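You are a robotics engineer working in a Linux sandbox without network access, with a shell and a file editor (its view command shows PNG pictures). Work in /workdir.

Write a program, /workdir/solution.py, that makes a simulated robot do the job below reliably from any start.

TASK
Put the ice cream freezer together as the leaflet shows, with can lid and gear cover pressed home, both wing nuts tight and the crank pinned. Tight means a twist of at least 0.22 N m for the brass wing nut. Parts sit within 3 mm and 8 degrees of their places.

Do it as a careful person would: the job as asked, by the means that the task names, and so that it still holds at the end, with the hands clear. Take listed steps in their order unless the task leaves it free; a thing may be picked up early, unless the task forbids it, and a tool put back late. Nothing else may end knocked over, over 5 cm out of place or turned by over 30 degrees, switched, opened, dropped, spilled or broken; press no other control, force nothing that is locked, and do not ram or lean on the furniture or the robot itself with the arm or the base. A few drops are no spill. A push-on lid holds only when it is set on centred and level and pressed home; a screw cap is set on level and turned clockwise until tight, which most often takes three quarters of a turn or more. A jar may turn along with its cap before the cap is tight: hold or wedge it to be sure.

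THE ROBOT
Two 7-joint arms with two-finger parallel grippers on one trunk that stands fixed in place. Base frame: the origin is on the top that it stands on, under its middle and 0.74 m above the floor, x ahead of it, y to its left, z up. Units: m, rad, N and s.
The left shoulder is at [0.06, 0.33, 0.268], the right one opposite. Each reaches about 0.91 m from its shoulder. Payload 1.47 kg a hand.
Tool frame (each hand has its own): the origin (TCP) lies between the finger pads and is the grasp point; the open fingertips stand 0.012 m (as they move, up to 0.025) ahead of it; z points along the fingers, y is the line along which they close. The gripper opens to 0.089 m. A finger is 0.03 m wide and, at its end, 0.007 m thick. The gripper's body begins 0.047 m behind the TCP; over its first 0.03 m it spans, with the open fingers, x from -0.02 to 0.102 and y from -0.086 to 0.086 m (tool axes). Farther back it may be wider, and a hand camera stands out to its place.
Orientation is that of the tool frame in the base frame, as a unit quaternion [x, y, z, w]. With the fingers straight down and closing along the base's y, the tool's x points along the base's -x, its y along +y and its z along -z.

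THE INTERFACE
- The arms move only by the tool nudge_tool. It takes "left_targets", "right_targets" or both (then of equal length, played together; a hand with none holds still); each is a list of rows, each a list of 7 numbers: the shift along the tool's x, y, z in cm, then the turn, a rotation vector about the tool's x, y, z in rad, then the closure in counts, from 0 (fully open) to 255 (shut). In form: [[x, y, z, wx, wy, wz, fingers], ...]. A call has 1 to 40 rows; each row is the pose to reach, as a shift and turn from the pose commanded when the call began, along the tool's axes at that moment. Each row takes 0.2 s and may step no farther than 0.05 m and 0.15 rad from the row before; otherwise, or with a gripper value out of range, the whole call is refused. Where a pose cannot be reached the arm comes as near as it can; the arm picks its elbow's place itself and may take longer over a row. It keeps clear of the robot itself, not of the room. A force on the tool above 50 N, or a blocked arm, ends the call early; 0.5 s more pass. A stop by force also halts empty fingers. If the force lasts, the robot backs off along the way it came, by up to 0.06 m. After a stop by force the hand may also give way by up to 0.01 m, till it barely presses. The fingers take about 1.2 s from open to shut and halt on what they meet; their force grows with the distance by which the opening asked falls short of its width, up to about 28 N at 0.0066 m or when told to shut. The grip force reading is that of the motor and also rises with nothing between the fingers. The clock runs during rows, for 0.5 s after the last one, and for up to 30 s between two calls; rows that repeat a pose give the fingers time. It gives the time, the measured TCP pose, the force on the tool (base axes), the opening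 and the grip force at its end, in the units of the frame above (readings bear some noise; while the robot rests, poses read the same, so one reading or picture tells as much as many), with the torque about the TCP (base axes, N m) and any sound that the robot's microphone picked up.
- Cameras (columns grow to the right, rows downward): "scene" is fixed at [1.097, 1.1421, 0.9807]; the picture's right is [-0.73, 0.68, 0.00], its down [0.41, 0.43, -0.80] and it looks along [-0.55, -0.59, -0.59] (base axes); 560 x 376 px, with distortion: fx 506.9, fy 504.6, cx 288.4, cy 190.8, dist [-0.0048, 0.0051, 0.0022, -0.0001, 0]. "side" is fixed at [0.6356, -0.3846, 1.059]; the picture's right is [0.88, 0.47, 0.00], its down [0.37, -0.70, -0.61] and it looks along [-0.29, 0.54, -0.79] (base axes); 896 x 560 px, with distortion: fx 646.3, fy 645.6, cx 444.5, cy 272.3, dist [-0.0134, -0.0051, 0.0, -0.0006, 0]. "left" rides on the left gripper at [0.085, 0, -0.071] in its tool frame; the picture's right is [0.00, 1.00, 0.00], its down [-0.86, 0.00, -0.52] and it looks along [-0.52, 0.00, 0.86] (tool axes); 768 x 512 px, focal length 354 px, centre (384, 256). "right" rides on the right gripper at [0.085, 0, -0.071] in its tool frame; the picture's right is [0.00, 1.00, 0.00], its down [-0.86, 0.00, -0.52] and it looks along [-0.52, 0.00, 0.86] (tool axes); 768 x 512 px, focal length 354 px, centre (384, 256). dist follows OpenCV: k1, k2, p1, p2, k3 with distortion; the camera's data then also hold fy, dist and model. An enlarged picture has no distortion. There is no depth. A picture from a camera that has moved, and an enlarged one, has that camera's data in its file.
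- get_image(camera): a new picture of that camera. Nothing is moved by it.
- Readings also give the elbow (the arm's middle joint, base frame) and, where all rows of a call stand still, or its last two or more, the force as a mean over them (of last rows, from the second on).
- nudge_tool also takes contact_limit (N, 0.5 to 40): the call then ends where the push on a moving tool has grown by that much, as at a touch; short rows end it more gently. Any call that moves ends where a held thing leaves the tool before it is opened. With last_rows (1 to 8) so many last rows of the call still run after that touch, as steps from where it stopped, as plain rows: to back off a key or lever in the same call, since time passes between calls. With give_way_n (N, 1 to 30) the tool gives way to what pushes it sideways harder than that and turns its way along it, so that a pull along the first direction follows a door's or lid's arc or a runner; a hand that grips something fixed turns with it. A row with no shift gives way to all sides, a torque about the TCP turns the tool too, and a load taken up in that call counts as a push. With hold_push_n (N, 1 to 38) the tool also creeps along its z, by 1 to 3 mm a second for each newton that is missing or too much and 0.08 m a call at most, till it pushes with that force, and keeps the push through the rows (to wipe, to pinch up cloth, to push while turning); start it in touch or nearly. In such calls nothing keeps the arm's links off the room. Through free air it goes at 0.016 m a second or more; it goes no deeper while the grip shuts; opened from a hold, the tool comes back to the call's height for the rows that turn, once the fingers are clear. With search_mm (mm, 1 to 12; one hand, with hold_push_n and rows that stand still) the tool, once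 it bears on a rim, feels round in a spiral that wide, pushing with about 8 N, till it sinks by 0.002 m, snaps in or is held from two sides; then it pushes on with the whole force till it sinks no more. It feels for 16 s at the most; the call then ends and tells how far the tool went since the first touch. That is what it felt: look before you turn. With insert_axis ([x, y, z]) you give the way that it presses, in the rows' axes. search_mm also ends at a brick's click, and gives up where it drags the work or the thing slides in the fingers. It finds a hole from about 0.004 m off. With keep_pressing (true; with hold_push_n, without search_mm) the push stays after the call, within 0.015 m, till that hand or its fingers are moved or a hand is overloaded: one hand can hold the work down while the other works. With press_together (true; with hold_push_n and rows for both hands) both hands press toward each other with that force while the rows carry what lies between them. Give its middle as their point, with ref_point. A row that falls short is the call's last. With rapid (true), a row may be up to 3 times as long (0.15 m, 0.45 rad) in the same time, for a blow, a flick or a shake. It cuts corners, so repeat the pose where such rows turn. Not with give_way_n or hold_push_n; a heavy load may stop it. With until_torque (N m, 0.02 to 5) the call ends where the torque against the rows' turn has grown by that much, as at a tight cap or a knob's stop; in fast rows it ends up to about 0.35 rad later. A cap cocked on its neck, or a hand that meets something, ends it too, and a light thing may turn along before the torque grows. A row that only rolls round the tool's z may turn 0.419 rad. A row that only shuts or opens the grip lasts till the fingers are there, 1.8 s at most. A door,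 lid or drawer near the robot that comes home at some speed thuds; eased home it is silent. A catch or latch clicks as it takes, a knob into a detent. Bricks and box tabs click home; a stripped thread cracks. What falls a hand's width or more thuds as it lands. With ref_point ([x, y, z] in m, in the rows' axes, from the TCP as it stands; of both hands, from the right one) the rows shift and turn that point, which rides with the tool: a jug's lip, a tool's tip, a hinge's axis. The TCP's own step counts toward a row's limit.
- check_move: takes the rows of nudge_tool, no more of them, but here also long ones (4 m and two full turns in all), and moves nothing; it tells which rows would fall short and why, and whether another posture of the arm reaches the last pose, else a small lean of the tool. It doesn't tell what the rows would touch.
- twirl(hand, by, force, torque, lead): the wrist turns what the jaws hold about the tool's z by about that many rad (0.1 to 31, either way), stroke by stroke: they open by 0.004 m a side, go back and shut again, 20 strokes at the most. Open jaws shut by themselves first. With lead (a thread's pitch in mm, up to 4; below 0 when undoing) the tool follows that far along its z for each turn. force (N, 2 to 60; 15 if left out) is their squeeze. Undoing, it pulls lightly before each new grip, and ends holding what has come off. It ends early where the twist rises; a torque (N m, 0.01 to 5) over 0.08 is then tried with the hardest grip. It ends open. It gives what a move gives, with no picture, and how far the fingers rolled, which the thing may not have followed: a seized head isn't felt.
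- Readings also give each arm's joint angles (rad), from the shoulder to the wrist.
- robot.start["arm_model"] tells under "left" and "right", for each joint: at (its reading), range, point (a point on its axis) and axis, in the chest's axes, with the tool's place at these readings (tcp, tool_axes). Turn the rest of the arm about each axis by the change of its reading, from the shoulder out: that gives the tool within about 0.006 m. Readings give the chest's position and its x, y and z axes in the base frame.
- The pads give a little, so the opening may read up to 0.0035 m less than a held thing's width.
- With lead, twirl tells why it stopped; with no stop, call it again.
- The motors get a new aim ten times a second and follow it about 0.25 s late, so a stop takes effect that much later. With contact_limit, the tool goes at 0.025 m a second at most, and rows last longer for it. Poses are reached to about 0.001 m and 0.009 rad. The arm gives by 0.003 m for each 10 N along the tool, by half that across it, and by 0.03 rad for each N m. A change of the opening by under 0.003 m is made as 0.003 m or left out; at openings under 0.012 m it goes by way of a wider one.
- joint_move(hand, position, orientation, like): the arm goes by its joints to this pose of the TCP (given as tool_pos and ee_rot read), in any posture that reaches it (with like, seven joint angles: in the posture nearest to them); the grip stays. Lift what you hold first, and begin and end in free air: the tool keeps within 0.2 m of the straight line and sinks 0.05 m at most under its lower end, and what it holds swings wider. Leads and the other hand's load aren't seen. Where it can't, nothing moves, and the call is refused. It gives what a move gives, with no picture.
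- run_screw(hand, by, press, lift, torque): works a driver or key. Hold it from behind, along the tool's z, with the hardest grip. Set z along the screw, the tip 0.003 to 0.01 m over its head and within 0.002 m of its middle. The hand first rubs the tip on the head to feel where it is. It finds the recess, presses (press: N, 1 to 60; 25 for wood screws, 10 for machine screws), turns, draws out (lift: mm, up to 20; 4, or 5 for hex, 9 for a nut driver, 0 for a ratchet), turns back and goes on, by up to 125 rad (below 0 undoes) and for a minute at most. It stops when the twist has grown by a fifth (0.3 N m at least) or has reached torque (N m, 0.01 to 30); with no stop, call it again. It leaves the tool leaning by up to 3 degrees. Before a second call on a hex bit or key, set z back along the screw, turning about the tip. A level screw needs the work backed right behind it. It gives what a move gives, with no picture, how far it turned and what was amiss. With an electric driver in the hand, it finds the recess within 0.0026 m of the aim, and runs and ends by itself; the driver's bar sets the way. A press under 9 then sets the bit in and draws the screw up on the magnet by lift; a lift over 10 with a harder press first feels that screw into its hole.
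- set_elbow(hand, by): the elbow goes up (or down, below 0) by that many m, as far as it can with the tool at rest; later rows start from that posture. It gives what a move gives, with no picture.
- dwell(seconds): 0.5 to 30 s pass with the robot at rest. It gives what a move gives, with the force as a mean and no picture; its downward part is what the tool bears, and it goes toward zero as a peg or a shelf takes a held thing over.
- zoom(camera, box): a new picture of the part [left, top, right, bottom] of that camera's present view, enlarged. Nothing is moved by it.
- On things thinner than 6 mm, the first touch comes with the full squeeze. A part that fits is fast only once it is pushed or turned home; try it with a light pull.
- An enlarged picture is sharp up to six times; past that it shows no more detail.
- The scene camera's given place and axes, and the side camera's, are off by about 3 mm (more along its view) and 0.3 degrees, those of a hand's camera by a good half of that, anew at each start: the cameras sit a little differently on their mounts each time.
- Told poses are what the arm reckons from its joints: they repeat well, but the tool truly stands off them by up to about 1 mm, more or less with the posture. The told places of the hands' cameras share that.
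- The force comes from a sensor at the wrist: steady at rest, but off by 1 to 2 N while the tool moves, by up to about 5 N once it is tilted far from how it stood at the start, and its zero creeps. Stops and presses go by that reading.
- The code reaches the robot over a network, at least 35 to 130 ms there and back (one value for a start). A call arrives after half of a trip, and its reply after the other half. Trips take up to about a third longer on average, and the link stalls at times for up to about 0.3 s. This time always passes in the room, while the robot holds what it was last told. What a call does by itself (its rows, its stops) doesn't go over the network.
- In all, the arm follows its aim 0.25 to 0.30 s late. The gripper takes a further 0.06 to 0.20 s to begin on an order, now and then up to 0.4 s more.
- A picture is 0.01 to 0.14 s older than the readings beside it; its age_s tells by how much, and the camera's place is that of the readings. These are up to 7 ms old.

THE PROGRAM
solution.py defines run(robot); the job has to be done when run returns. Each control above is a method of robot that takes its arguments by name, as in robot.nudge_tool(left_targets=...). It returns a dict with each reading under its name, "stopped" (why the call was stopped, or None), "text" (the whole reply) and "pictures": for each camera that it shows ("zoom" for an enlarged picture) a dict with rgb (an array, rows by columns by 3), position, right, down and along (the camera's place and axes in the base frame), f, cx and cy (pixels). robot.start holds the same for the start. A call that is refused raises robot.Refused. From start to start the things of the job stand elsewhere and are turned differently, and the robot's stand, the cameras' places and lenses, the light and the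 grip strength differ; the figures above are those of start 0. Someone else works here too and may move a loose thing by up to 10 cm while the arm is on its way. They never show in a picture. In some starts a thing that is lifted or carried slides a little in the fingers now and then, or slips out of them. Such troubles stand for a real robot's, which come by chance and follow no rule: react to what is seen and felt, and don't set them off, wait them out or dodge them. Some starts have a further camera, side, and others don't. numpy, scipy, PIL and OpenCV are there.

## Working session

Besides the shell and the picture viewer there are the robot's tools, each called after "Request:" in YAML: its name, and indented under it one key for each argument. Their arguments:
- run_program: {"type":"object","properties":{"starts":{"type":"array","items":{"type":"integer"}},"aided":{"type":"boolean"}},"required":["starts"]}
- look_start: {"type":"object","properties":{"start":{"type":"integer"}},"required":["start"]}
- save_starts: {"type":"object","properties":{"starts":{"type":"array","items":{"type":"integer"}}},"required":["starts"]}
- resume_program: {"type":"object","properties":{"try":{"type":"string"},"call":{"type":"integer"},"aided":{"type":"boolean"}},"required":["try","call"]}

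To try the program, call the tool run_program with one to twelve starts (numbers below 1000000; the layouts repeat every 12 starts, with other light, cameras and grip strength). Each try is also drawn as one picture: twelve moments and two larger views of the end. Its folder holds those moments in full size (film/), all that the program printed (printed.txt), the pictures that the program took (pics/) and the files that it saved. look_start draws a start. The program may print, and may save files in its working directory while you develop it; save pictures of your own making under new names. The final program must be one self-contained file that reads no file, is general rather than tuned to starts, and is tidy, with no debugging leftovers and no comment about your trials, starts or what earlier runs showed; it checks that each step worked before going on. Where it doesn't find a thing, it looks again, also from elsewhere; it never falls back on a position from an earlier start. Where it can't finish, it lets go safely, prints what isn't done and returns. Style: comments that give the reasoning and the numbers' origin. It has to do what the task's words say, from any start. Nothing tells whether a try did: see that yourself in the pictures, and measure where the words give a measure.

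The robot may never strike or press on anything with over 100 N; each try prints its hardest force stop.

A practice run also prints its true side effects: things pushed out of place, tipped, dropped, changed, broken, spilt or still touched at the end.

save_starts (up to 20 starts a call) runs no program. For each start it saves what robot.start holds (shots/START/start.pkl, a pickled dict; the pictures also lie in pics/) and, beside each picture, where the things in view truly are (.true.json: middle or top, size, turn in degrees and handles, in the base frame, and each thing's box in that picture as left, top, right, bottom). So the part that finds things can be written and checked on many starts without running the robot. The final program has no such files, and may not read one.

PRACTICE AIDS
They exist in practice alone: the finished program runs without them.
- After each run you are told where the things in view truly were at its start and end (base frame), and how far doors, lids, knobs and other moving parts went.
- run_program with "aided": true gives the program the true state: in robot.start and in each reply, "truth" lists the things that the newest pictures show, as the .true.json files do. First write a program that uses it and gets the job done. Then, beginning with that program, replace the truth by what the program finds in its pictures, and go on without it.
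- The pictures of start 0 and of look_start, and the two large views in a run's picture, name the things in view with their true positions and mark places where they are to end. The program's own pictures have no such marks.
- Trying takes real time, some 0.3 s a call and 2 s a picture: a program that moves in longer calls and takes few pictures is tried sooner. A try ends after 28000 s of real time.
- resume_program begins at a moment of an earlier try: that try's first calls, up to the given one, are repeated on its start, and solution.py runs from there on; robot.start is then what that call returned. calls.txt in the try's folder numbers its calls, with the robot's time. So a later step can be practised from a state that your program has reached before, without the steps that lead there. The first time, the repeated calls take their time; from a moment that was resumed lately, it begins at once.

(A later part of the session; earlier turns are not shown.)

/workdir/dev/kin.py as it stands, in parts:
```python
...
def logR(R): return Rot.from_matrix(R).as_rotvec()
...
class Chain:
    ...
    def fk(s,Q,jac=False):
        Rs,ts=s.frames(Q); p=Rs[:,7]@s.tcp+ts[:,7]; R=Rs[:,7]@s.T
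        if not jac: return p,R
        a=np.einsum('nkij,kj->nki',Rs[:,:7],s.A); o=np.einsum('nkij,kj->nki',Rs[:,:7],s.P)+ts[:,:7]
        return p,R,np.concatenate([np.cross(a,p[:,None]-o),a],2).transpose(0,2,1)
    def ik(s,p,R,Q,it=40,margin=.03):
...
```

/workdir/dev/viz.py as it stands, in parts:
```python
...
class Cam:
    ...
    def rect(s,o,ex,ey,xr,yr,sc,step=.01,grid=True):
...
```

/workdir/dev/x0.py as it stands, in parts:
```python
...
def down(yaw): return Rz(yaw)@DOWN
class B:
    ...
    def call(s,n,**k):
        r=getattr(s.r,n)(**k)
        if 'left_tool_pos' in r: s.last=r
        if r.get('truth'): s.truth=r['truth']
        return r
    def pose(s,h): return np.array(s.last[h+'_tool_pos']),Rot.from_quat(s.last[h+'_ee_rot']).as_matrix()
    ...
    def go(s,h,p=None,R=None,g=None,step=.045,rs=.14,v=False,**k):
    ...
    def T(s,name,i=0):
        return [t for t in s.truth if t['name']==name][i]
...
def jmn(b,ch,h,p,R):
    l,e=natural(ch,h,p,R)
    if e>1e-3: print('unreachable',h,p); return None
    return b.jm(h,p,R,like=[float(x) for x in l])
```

View /tmp/a.png

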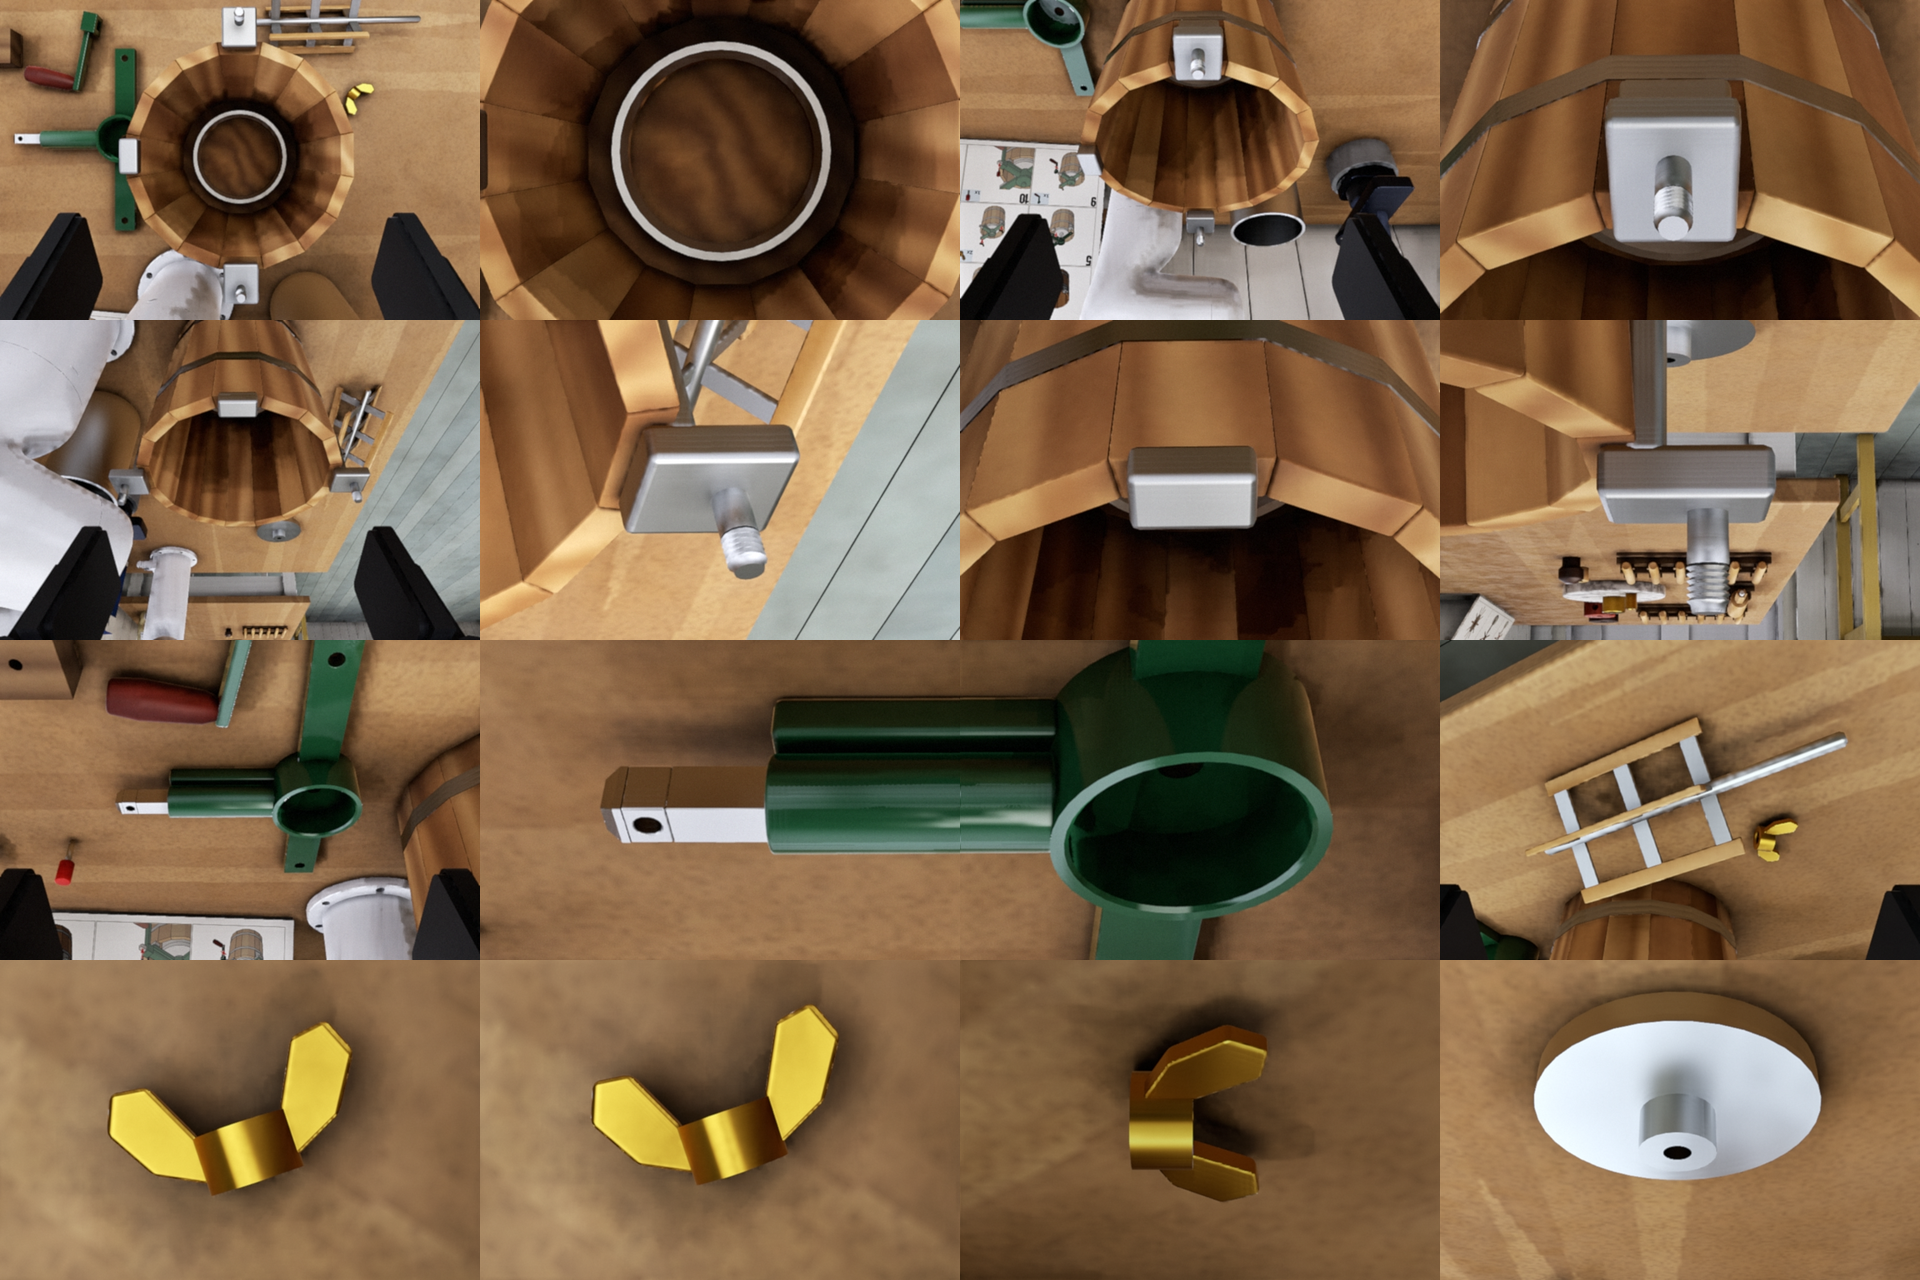

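```bash
cd /workdir; cat dev/x0.py dev/kin.py - > solution.py <<'E'
def run(robot):
    b=B(robot); ch={k:Chain(robot.start,k) for k in('left','right')}; h='right'
    def q(h): return np.array(b.last[h+'_joint angles'])
    def jq(h,l):
        l=np.array(l,float);p,R=ch[h].fk(l); t=b.last['time_s']; q0=q(h)
        try: b.call('joint_move',hand=h,position=p[0].tolist(),orientation=Rot.from_matrix(R[0]).as_quat().tolist(),like=l.tolist())
        except robot.Refused as e: print('ref',e)
        print('step',(l-q0).round(2),'miss',(q(h)-l).round(3),'dt %.1f'%(b.last['time_s']-t),((b.pose(h)[0]-p[0])*1000).round(1),(logR(b.pose(h)[1]@R[0].T)*1000).round(0))
    jmn(b,ch,'right',[.45,-.33,.40],down(np.pi/2))
    jq(h,[0,-.3,0,1.8,0,1.6,0])
    p,R=ch[h].fk(q(h))
    for a in (.1,.3,.6,1.2,0,-1.,0):
        Q,e=ch[h].ik(p[0],R[0],[a,-.3,-a,1.8,0,1.6,0]); jq(h,Q[0])
    jq(h,[0,0.05,0,1.8,0,1.3,0]); jq(h,[.5,0.05,-.5,1.8,0,1.3,0]); jq(h,[.5,0.05,-1.2,1.8,0,1.3,0]);jq(h,[-.5,0.05,0,1.8,0,1.3,0]);jq(h,[0,-.3,0,1.8,0,1.6,0])
    jq(h,[0,-.3,0,1.8,0,1.6,1.5]);jq(h,[0,-.3,0,1.8,0,1.6,-1.5]);jq(h,[0.1,-.3,0,1.8,0,1.6,-1.5]);jq(h,[0.1,-.3,0,1.8,1,1.2,-1.5]);jq(h,[0.1,-.3,0,1.8,-1,1.2,-1.5]);jq(h,[0,-.3,0,1.8,0,1.6,0])
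    # fine positioning
    rng=np.random.default_rng(0)
    for k in range(4):
        p=np.array([.42,-.3,.25])+rng.uniform(-.04,.04,3); R=down(np.pi+rng.uniform(-1,1))
        for i in range(5):
            b.go(h,p,R); print('fine',k,i,((b.pose(h)[0]-p)*1000).round(1),(logR(b.pose(h)[1]@R.T)*1000).round(0))
    p0,R0=b.pose(h)
    for i in range(10):
        b.call('nudge_tool',right_targets=[[.02,0,0,0,0,0,0]]); print('0.2mm',(R0.T@(b.pose(h)[0]-p0)*1000).round(1),(logR(b.pose(h)[1]@R0.T)*1000).round(0))
    for i in range(6):
        b.call('nudge_tool',right_targets=[[0,-.03,0,0,0,0,0]]); print('-0.3mm y',(R0.T@(b.pose(h)[0]-p0)*1000).round(1),(logR(b.pose(h)[1]@R0.T)*1000).round(0))
    for i in range(8):
        b.call('nudge_tool',right_targets=[[0,0,.5,0,0,0,0]]); print('5mm z',(R0.T@(b.pose(h)[0]-p0)*1000).round(1),(logR(b.pose(h)[1]@R0.T)*1000).round(0))
    print(b.last['text'])
E
```

```text
(no output)
```

Request:
run_program:
  starts: [0]

```text
start 0: the program ran to its end; ended at 84 s after 64 calls; force stops 0; side effects: none; picture: runs/007_start0/film.png
truly, at the start (base frame, m): ice cream tub middle [0.242, 0.261, 0.11], turned 90.0 degrees; cream can middle [0.042, 0.171, 0.078], turned 103.0 degrees; ice cream dasher middle [0.411, 0.138, 0.032], turned -89.0 degrees; gear frame middle [0.265, 0.463, 0.016], turned 90.0 degrees; bevel gear middle [0.39, 0.649, 0.013], turned -170.0 degrees; freezer crank middle [0.381, 0.489, 0.013], turned 78.0 degrees; crank pin middle [0.186, 0.603, 0.02], turned 10.0 degrees; cream can lid middle [0.333, -0.172, 0.014], turned 166.0 degrees; brass wing nut middle [0.321, 0.106, 0.009], turned -39.0 degrees; brass wing nut middle [0.48, 0.41, 0.009], turned -79.0 degrees; gear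 cover middle [0.186, 0.696, 0.018], turned 83.0 degrees; pin block middle [0.382, 0.57, 0.014], turned 90.0 degrees
truly, at the end (base frame, m): ice cream tub middle [0.242, 0.261, 0.11], turned 90.0 degrees; cream can middle [0.042, 0.171, 0.078], turned 103.0 degrees; ice cream dasher middle [0.411, 0.138, 0.032], turned -89.0 degrees; gear frame middle [0.265, 0.463, 0.016], turned 90.0 degrees; bevel gear middle [0.39, 0.649, 0.013], turned -170.0 degrees; freezer crank middle [0.381, 0.489, 0.013], turned 78.0 degrees; crank pin middle [0.186, 0.603, 0.02], turned 10.0 degrees; cream can lid middle [0.333, -0.172, 0.014], turned 166.0 degrees; brass wing nut middle [0.321, 0.106, 0.009], turned -39.0 degrees; brass wing nut middle [0.48, 0.41, 0.009], turned -79.0 degrees; gear cover middle [0.186, 0.696, 0.018], turned 83.0 degrees; pin block middle [0.382, 0.57, 0.014], turned 90.0 degrees
    1.    0.4   1.5 ] miss [-0.009  0.002  0.009 -0.004 -0.002  0.004  0.   ] dt 2.5 [-0.1 -0.2  0.5] [-6.  2. -0.]
fine 0 0 [ 0.1  1.3 -0.8] [ 4. -0. -2.]
fine 0 1 [0.5 0.  0.7] [ 5. -3. -1.]
fine 0 2 [ 0.  -0.7 -0.5] [-3.  4. -1.]
fine 0 3 [0.  0.6 0.7] [-3.  4. -1.]
fine 0 4 [-0.8 -0.3 -0.7] [ 5. -3.  8.]
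fine 1 0 [0.5 0.5 0.3] [-5. -5. -3.]
fine 1 1 [ 0.  -0.   0.1] [ 2.  0. -3.]
fine 1 2 [ 0. -0. -0.] [2. 0. 5.]
fine 1 3 [ 0.   0.1 -0.1] [ 2.  0. -3.]
fine 1 4 [ 0.  -0.  -0.1] [ 2.  0. -3.]
fine 2 0 [0.  0.1 0.2] [-6. -3. -3.]
fine 2 1 [-0.2  0.2 -0.3] [-2.  5.  9.]
fine 2 2 [-0.3 -0.2 -0.6] [ 6. -1.  0.]
fine 2 3 [-0.3 -0.   0.8] [-7. -1.  0.]
fine 2 4 [ 0.4 -0.7 -0.7] [ 4. -0.  0.]
fine 3 0 [-0.2 -0.4 -0.1] [ 3.  3. -2.]
fine 3 1 [0.4 0.6 0.3] [-5. -3. -2.]
fine 3 2 [-0.3 -0.2  0.3] [-5. -3. -5.]
fine 3 3 [0. 0. 0.] [3. 3. 4.]
fine 3 4 [0.  0.  0.2] [3. 3. 4.]
0.2mm [0.  0.  0.1] [0. 0. 0.]
0.2mm [0.  0.  0.1] [0. 0. 0.]
0.2mm [0.  0.  0.1] [0. 0. 0.]
0.2mm [0.  0.  0.1] [0. 0. 0.]
0.2mm [1.1 0.  0.3] [0. 0. 0.]
0.2mm [ 1.1 -0.1  0.2] [0. 0. 0.]
0.2mm [ 1.1 -0.1  0.2] [0. 0. 0.]
0.2mm [ 1.1 -0.1  0.2] [0. 0. 0.]
0.2mm [ 1.1 -0.1  0.2] [0. 0. 0.]
0.2mm [2.  0.1 0.4] [ 0. -0.  2.]
-0.3mm y [2.1 0.1 0.2] [0. 0. 0.]
-0.3mm y [ 2.1 -0.9  0.3] [ 0. -0.  2.]
-0.3mm y [ 2.  -0.8  0.3] [0. 0. 0.]
-0.3mm y [ 2.1 -0.8  0.3] [0. 0. 0.]
-0.3mm y [ 1.2 -2.2  0.3] [ 0. -0.  2.]
-0.3mm y [ 1.4 -2.   0.3] [0. 0. 0.]
5mm z [ 1.4 -2.2  4.9] [0. 0. 0.]
5mm z [ 1.9 -2.3  9.8] [0. 0. 0.]
5mm z [ 1.8 -2.  15.4] [0. 0. 0.]
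5mm z [ 2.2 -1.5 20.2] [0. 0. 0.]
5mm z [ 2.  -1.8 25.6] [0. 0. 0.]
5mm z [ 1.9 -1.9 30. ] [ 0. -0.  2.]
5mm z [ 1.9 -1.9 35.2] [ 0. -0.  2.]
5mm z [ 2.  -1.9 40.4] [0. 0. 0.]
time_s: 83.8
left_tool_pos: [0.3636, 0.4788, 0.4034]
left_ee_rot: [-0.002, 1.0, 0.0, -0.001]
left_wrist_force: [-0.1, 0.0, 0.1]
left_ft_torque: [0.01, -0.01, 0.02]
left_width: 0.0888
left_grasp_force: 0.2
left_joint angles: [-0.323, -0.436, -0.096, 1.955, -0.042, 1.623, 2.733]
left_elbow: [-0.0139, 0.31, 0.556]
right_tool_pos: [0.4512, -0.3368, 0.2282]
right_ee_rot: [0.949, -0.317, -0.002, -0.001]
right_wrist_force: [0.0, -0.1, 0.2]
right_ft_torque: [0.01, 0.01, 0.0]
right_width: 0.0888
right_grasp_force: 0.0
right_joint angles: [-0.108, -0.257, 0.084, 2.307, 0.026, 1.094, 0.604]
right_elbow: [0.037, -0.323, 0.5648]
right joints allow a turn about the tool's z of: [2.618, -3.84]
chest position: [-0.0002, -0.0, 0.2679]
chest axes: [[1.0, 0.0, 0.0], [0.0, 1.0, 0.0], [0.0, 0.0, 1.0]]
```

```bash
cd /workdir; cat runs/007_start0/printed.txt | cut -c1-200 | head -48
```

```text
jm right [ 0.45 -0.33  0.4 ] None [0.002, -0.271, -0.002, 1.827, 0.0, 1.583, 1.571] 
step [-0.   -0.03  0.   -0.03  0.    0.02 -1.57] miss [ 0.049  0.    -0.04  -0.001 -0.01   0.002  0.009] dt 2.7 [-0.   0.   0.2] [2. 2. 2.]
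step [ 0.05 -0.   -0.04 -0.   -0.01  0.    0.01] miss [-0.054  0.001  0.044  0.     0.013 -0.    -0.012] dt 0.9 [0.2 0.4 0.2] [-0.  0. -1.]
step [ 0.26 -0.01 -0.2  -0.   -0.06  0.    0.06] miss [-0.018  0.002  0.015 -0.     0.002  0.001 -0.003] dt 1.1 [0.2 0.5 0. ] [-2.  0. -1.]
step [ 0.31 -0.04 -0.24 -0.   -0.08  0.01  0.08] miss [ 0.023 -0.005 -0.016 -0.002 -0.009  0.004  0.008] dt 1.3 [-0.  -0.1  0.5] [-2.  0. -1.]
step [ 0.33 -0.08 -0.22 -0.01 -0.12  0.03  0.12] miss [-0.065  0.02   0.039  0.004  0.025 -0.009 -0.024] dt 1.2 [-0.2 -0.5 -0.2] [-2.  0. -1.]
step [-0.89  0.11  0.66  0.01  0.26 -0.04 -0.25] miss [-0.007 -0.     0.004 -0.     0.001 -0.002 -0.003] dt 1.9 [ 0.4 -0.   0.2] [-0. -2.  1.]
step [-0.91 -0.12  0.67 -0.01  0.27  0.04 -0.25] miss [ 0.065  0.015 -0.043  0.005 -0.021 -0.01   0.021] dt 1.8 [-0.1  0.2  0.2] [ 4. -2.  1.]
step [ 0.85  0.1  -0.63  0.01 -0.25 -0.03  0.23] miss [ 0.    -0.    -0.002  0.002  0.003 -0.002  0.   ] dt 1.8 [ 0.1  0.2 -0.3] [ 4.  0. -3.]
step [ 0.    0.35  0.   -0.   -0.   -0.3   0.  ] miss [-0.002  0.001  0.     0.001  0.002  0.     0.   ] dt 1.3 [-0.1 -0.6 -0.9] [ 0.  2. -2.]
step [ 0.5 -0.  -0.5 -0.  -0.   0.   0. ] miss [-0.029 -0.003  0.029  0.003  0.002 -0.003  0.   ] dt 1.4 [-0.1  0.2 -0.4] [ 4. -2. -0.]
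step [ 0.03  0.   -0.73 -0.   -0.    0.    0.  ] miss [-0.011  0.004  0.006 -0.004  0.003  0.004 -0.007] dt 1.7 [-0.5 -1.1  0.4] [-0.  0.  1.]
step [-0.99 -0.    1.19  0.   -0.   -0.    0.01] miss [ 0.037 -0.001 -0.038  0.001  0.     0.     0.   ] dt 2.3 [-0.1 -0.1  0.2] [-2.  0. -1.]
step [ 0.46 -0.35  0.04 -0.    0.    0.3   0.  ] miss [-0.009  0.     0.009 -0.002  0.     0.    -0.003] dt 1.5 [0.1 0.4 0.7] [-2. -0.  4.]
step [ 0.01  0.   -0.01  0.    0.    0.    1.5 ] miss [-0.002  0.     0.003  0.001 -0.002 -0.001  0.001] dt 2.6 [-0.1 -0.  -0.3] [-3.  1. -1.]
step [ 0.  0. -0. -0.  0.  0. -3.] miss [ 0.019  0.    -0.016 -0.001 -0.003  0.     0.003] dt 4.2 [-0.1 -0.2 -0.2] [3. 1. 2.]
step [ 0.08  0.    0.02  0.    0.    0.   -0.  ] miss [-0.037  0.     0.028 -0.001  0.01   0.    -0.008] dt 1.0 [ 0.1  0.2 -0. ] [ 2.  2. -1.]
step [ 0.04  0.   -0.03  0.    0.99 -0.4   0.01] miss [ 0.027  0.    -0.021  0.001 -0.009 -0.006  0.001] dt 2.0 [ 0.5 -0.7 -0.3] [-2. -3. -1.]
step [-0.03  0.    0.02 -0.   -1.99  0.01 -0.  ] miss [-0.023  0.002  0.019 -0.002  0.005 -0.001  0.001] dt 3.1 [-0.1  0.3  0.3] [ 0. -0. -3.]
step [-0.08 -0.   -0.02  0.    1.    0.4   1.5 ] miss [-0.009  0.002  0.009 -0.004 -0.002  0.004  0.   ] dt 2.5 [-0.1 -0.2  0.5] [-6.  2. -0.]
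fine 0 0 [ 0.1  1.3 -0.8] [ 4. -0. -2.]
fine 0 1 [0.5 0.  0.7] [ 5. -3. -1.]
fine 0 2 [ 0.  -0.7 -0.5] [-3.  4. -1.]
fine 0 3 [0.  0.6 0.7] [-3.  4. -1.]
fine 0 4 [-0.8 -0.3 -0.7] [ 5. -3.  8.]
fine 1 0 [0.5 0.5 0.3] [-5. -5. -3.]
fine 1 1 [ 0.  -0.   0.1] [ 2.  0. -3.]
fine 1 2 [ 0. -0. -0.] [2. 0. 5.]
fine 1 3 [ 0.   0.1 -0.1] [ 2.  0. -3.]
fine 1 4 [ 0.  -0.  -0.1] [ 2.  0. -3.]
fine 2 0 [0.  0.1 0.2] [-6. -3. -3.]
fine 2 1 [-0.2  0.2 -0.3] [-2.  5.  9.]
fine 2 2 [-0.3 -0.2 -0.6] [ 6. -1.  0.]
fine 2 3 [-0.3 -0.   0.8] [-7. -1.  0.]
fine 2 4 [ 0.4 -0.7 -0.7] [ 4. -0.  0.]
fine 3 0 [-0.2 -0.4 -0.1] [ 3.  3. -2.]
fine 3 1 [0.4 0.6 0.3] [-5. -3. -2.]
fine 3 2 [-0.3 -0.2  0.3] [-5. -3. -5.]
fine 3 3 [0. 0. 0.] [3. 3. 4.]
fine 3 4 [0.  0.  0.2] [3. 3. 4.]
0.2mm [0.  0.  0.1] [0. 0. 0.]
0.2mm [0.  0.  0.1] [0. 0. 0.]
0.2mm [0.  0.  0.1] [0. 0. 0.]
0.2mm [0.  0.  0.1] [0. 0. 0.]
0.2mm [1.1 0.  0.3] [0. 0. 0.]
0.2mm [ 1.1 -0.1  0.2] [0. 0. 0.]
0.2mm [ 1.1 -0.1  0.2] [0. 0. 0.]
0.2mm [ 1.1 -0.1  0.2] [0. 0. 0.]
```

```bash
cd /workdir/runs/006_start0; ls *.png | tr '\n' ' '; cat > /tmp/g.py <<'E'
import sys; sys.path.insert(0,'/workdir/dev')
from viz import *
X,Y,Z=np.eye(3)
def pad(o):
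    h=max(i.shape[0] for i in o); return np.hstack([np.pad(i,((0,h-i.shape[0]),(0,4),(0,0))) for i in o])
a=Cam('tub0').rect(np.array([.242,.261,.2]),X,-Y,(-.125,.125),(-.105,.105),3000)
b=Cam('tub0b').rect(np.array([.242,.261,.02]),X,-Y,(-.09,.09),(-.085,.085),3000)
c=Cam('tub3').rect(np.array([.242,.261,0]),X,-Z,(.07,.13),(-.228,-.17),10000,step=.002)
d=Cam('frame1').rect(np.array([.265,.408,.008]),X,-Y,(-.125,.125),(-.15,.04),3000)
e=Cam('nut0').rect(np.array([.321,.106,.011]),np.array([np.cos(-.68),np.sin(-.68),0]),np.array([np.sin(-.68),-np.cos(-.68),0]),(-.03,.03),(-.022,.022),12000,step=.002)
t=pad([a,b,c]); u=pad([d,e]); u=np.pad(u,((0,0),(0,t.shape[1]-u.shape[1]),(0,0)))
cv2.imwrite('/tmp/a.png',np.vstack([t,u]))
E
python3 /tmp/g.py
```

```text
arm0.png arm1.png arm1scene.png arm1side.png arm2.png arm3.png arm3scene.png arm3side.png dash1.png dash2.png film.png frame1.png frame1b.png frame1c.png frame2.png frame2b.png frame2c.png lid0.png lid1.png nut0.png nut1.png nut2.png tub0.png tub0b.png tub1.png tub1b.png tub2.png tub2b.png tub2c.png tub3.png tub3b.png 
```

View /tmp/a.png

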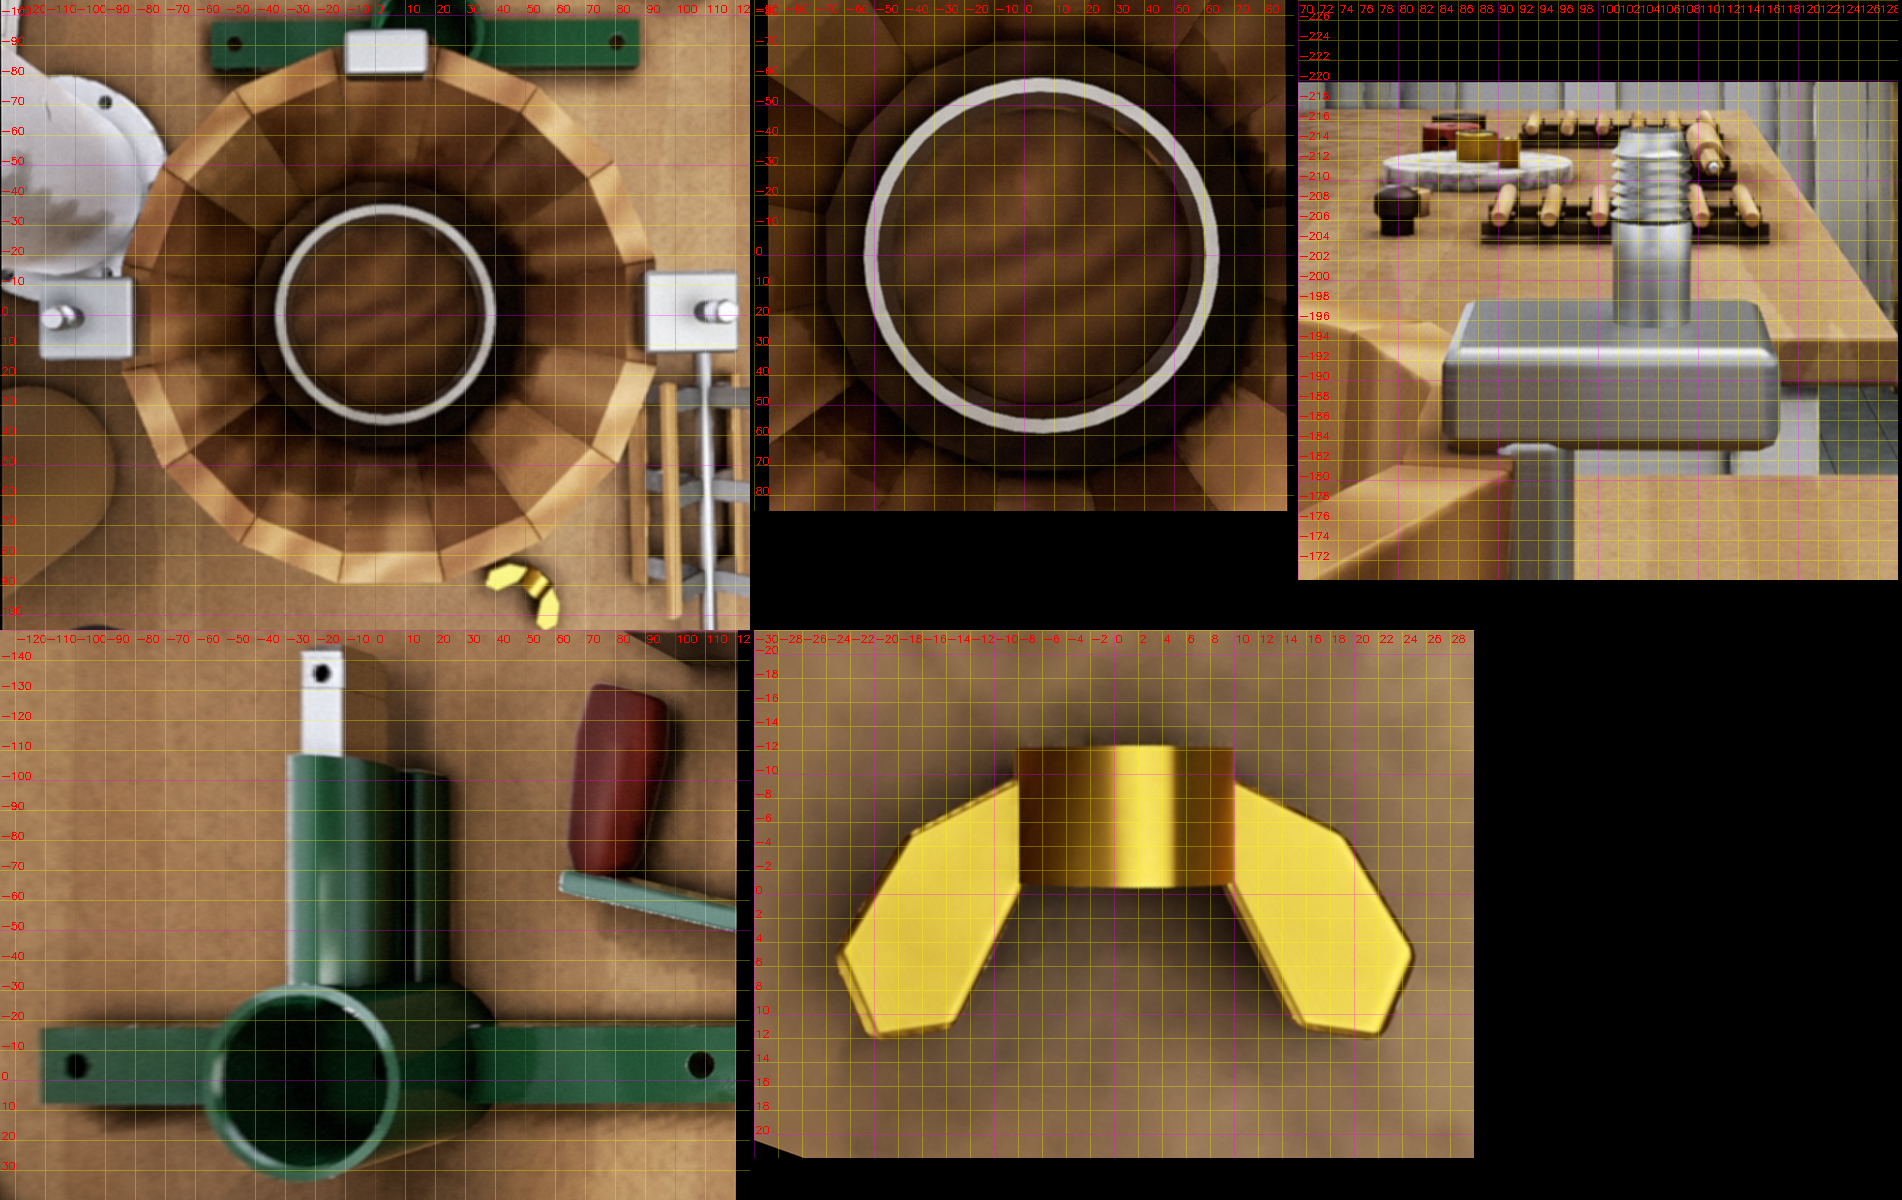

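```bash
cd /workdir; cat > /tmp/g.py <<'E'
import sys,pickle; sys.path.insert(0,'/workdir/dev')
from viz import *
X,Y,Z=np.eye(3)
for s in (0,1,13,2,3,5,6,9,11):
    d=pickle.load(open(f'shots/{s}/start.pkl','rb')); print(s,d['left_joint angles'],d['right_joint angles'],d['pictures']['side']['position'])
o=[]
for n,e in(('shots/8/pics/000_scene',Y),('shots/4/pics/000_scene',Y),('shots/4/pics/000_scene',X),('shots/24/pics/000_scene',X)):
    c=Cam(n); print(c.c); o.append(c.rect(np.zeros(3),e,-Z,(-.25,.25),(-1.0,.05),900,step=.05))
cv2.imwrite('/tmp/a.png',np.hstack(o))
E
python3 /tmp/g.py
```

```text
0 [-0.321, -0.436, -0.096, 1.955, -0.042, 1.623, 2.733] [-1.838, -0.454, 1.504, 1.599, 0.454, 1.574, 2.803] [ 0.6356 -0.3846  1.059 ]
1 [-0.805, -0.284, -0.604, 1.754, -0.162, 1.625, 1.745] [1.396, -0.784, -0.906, 1.977, -0.592, 1.691, -2.56] [ 0.7031 -0.5595  1.3759]
13 [-0.904, 0.164, -0.71, 1.613, 0.108, 1.403, 1.513] [1.279, -0.689, -0.874, 1.988, -0.511, 1.632, -2.641] [1.5097 1.2362 1.233 ]
2 [-1.04, -0.506, 0.379, 2.15, 0.182, 1.47, 2.419] [0.883, -0.045, 0.075, 1.532, 0.003, 1.655, -2.183] [0.972  1.4923 1.3526]
3 [-1.555, -0.267, 0.005, 2.065, 0.002, 1.344, 1.59] [-1.007, -0.552, 0.78, 2.124, 0.38, 1.44, 2.782] [ 0.9152 -0.4075  0.9752]
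5 [-1.52, -0.265, -0.026, 2.037, -0.007, 1.37, 1.599] [-1.007, -0.548, 0.771, 2.098, 0.374, 1.464, 2.786] [0.8274 1.5907 1.3587]
6 [-0.939, -0.745, 0.75, 2.035, 0.485, 1.686, 2.862] [0.955, -0.911, -0.538, 2.244, -0.421, 1.719, -2.601] [2.2928 0.5005 1.4858]
9 [-0.752, -0.363, 0.204, 2.082, 0.073, 1.417, 2.569] [0.888, -0.058, 0.073, 1.609, 0.003, 1.588, -2.18] [ 0.543  -0.4775  0.972 ]
11 [-1.513, -0.269, -0.033, 2.07, -0.009, 1.339, 1.6] [1.855, -0.709, -1.388, 1.707, -0.695, 1.585, -2.628] [0.4939 1.0835 0.9723]
[ 1.0999 -0.2278  1.3927]
[1.492  1.1656 1.3087]
[1.492  1.1656 1.3087]
[ 0.8527 -0.639   1.2339]
```

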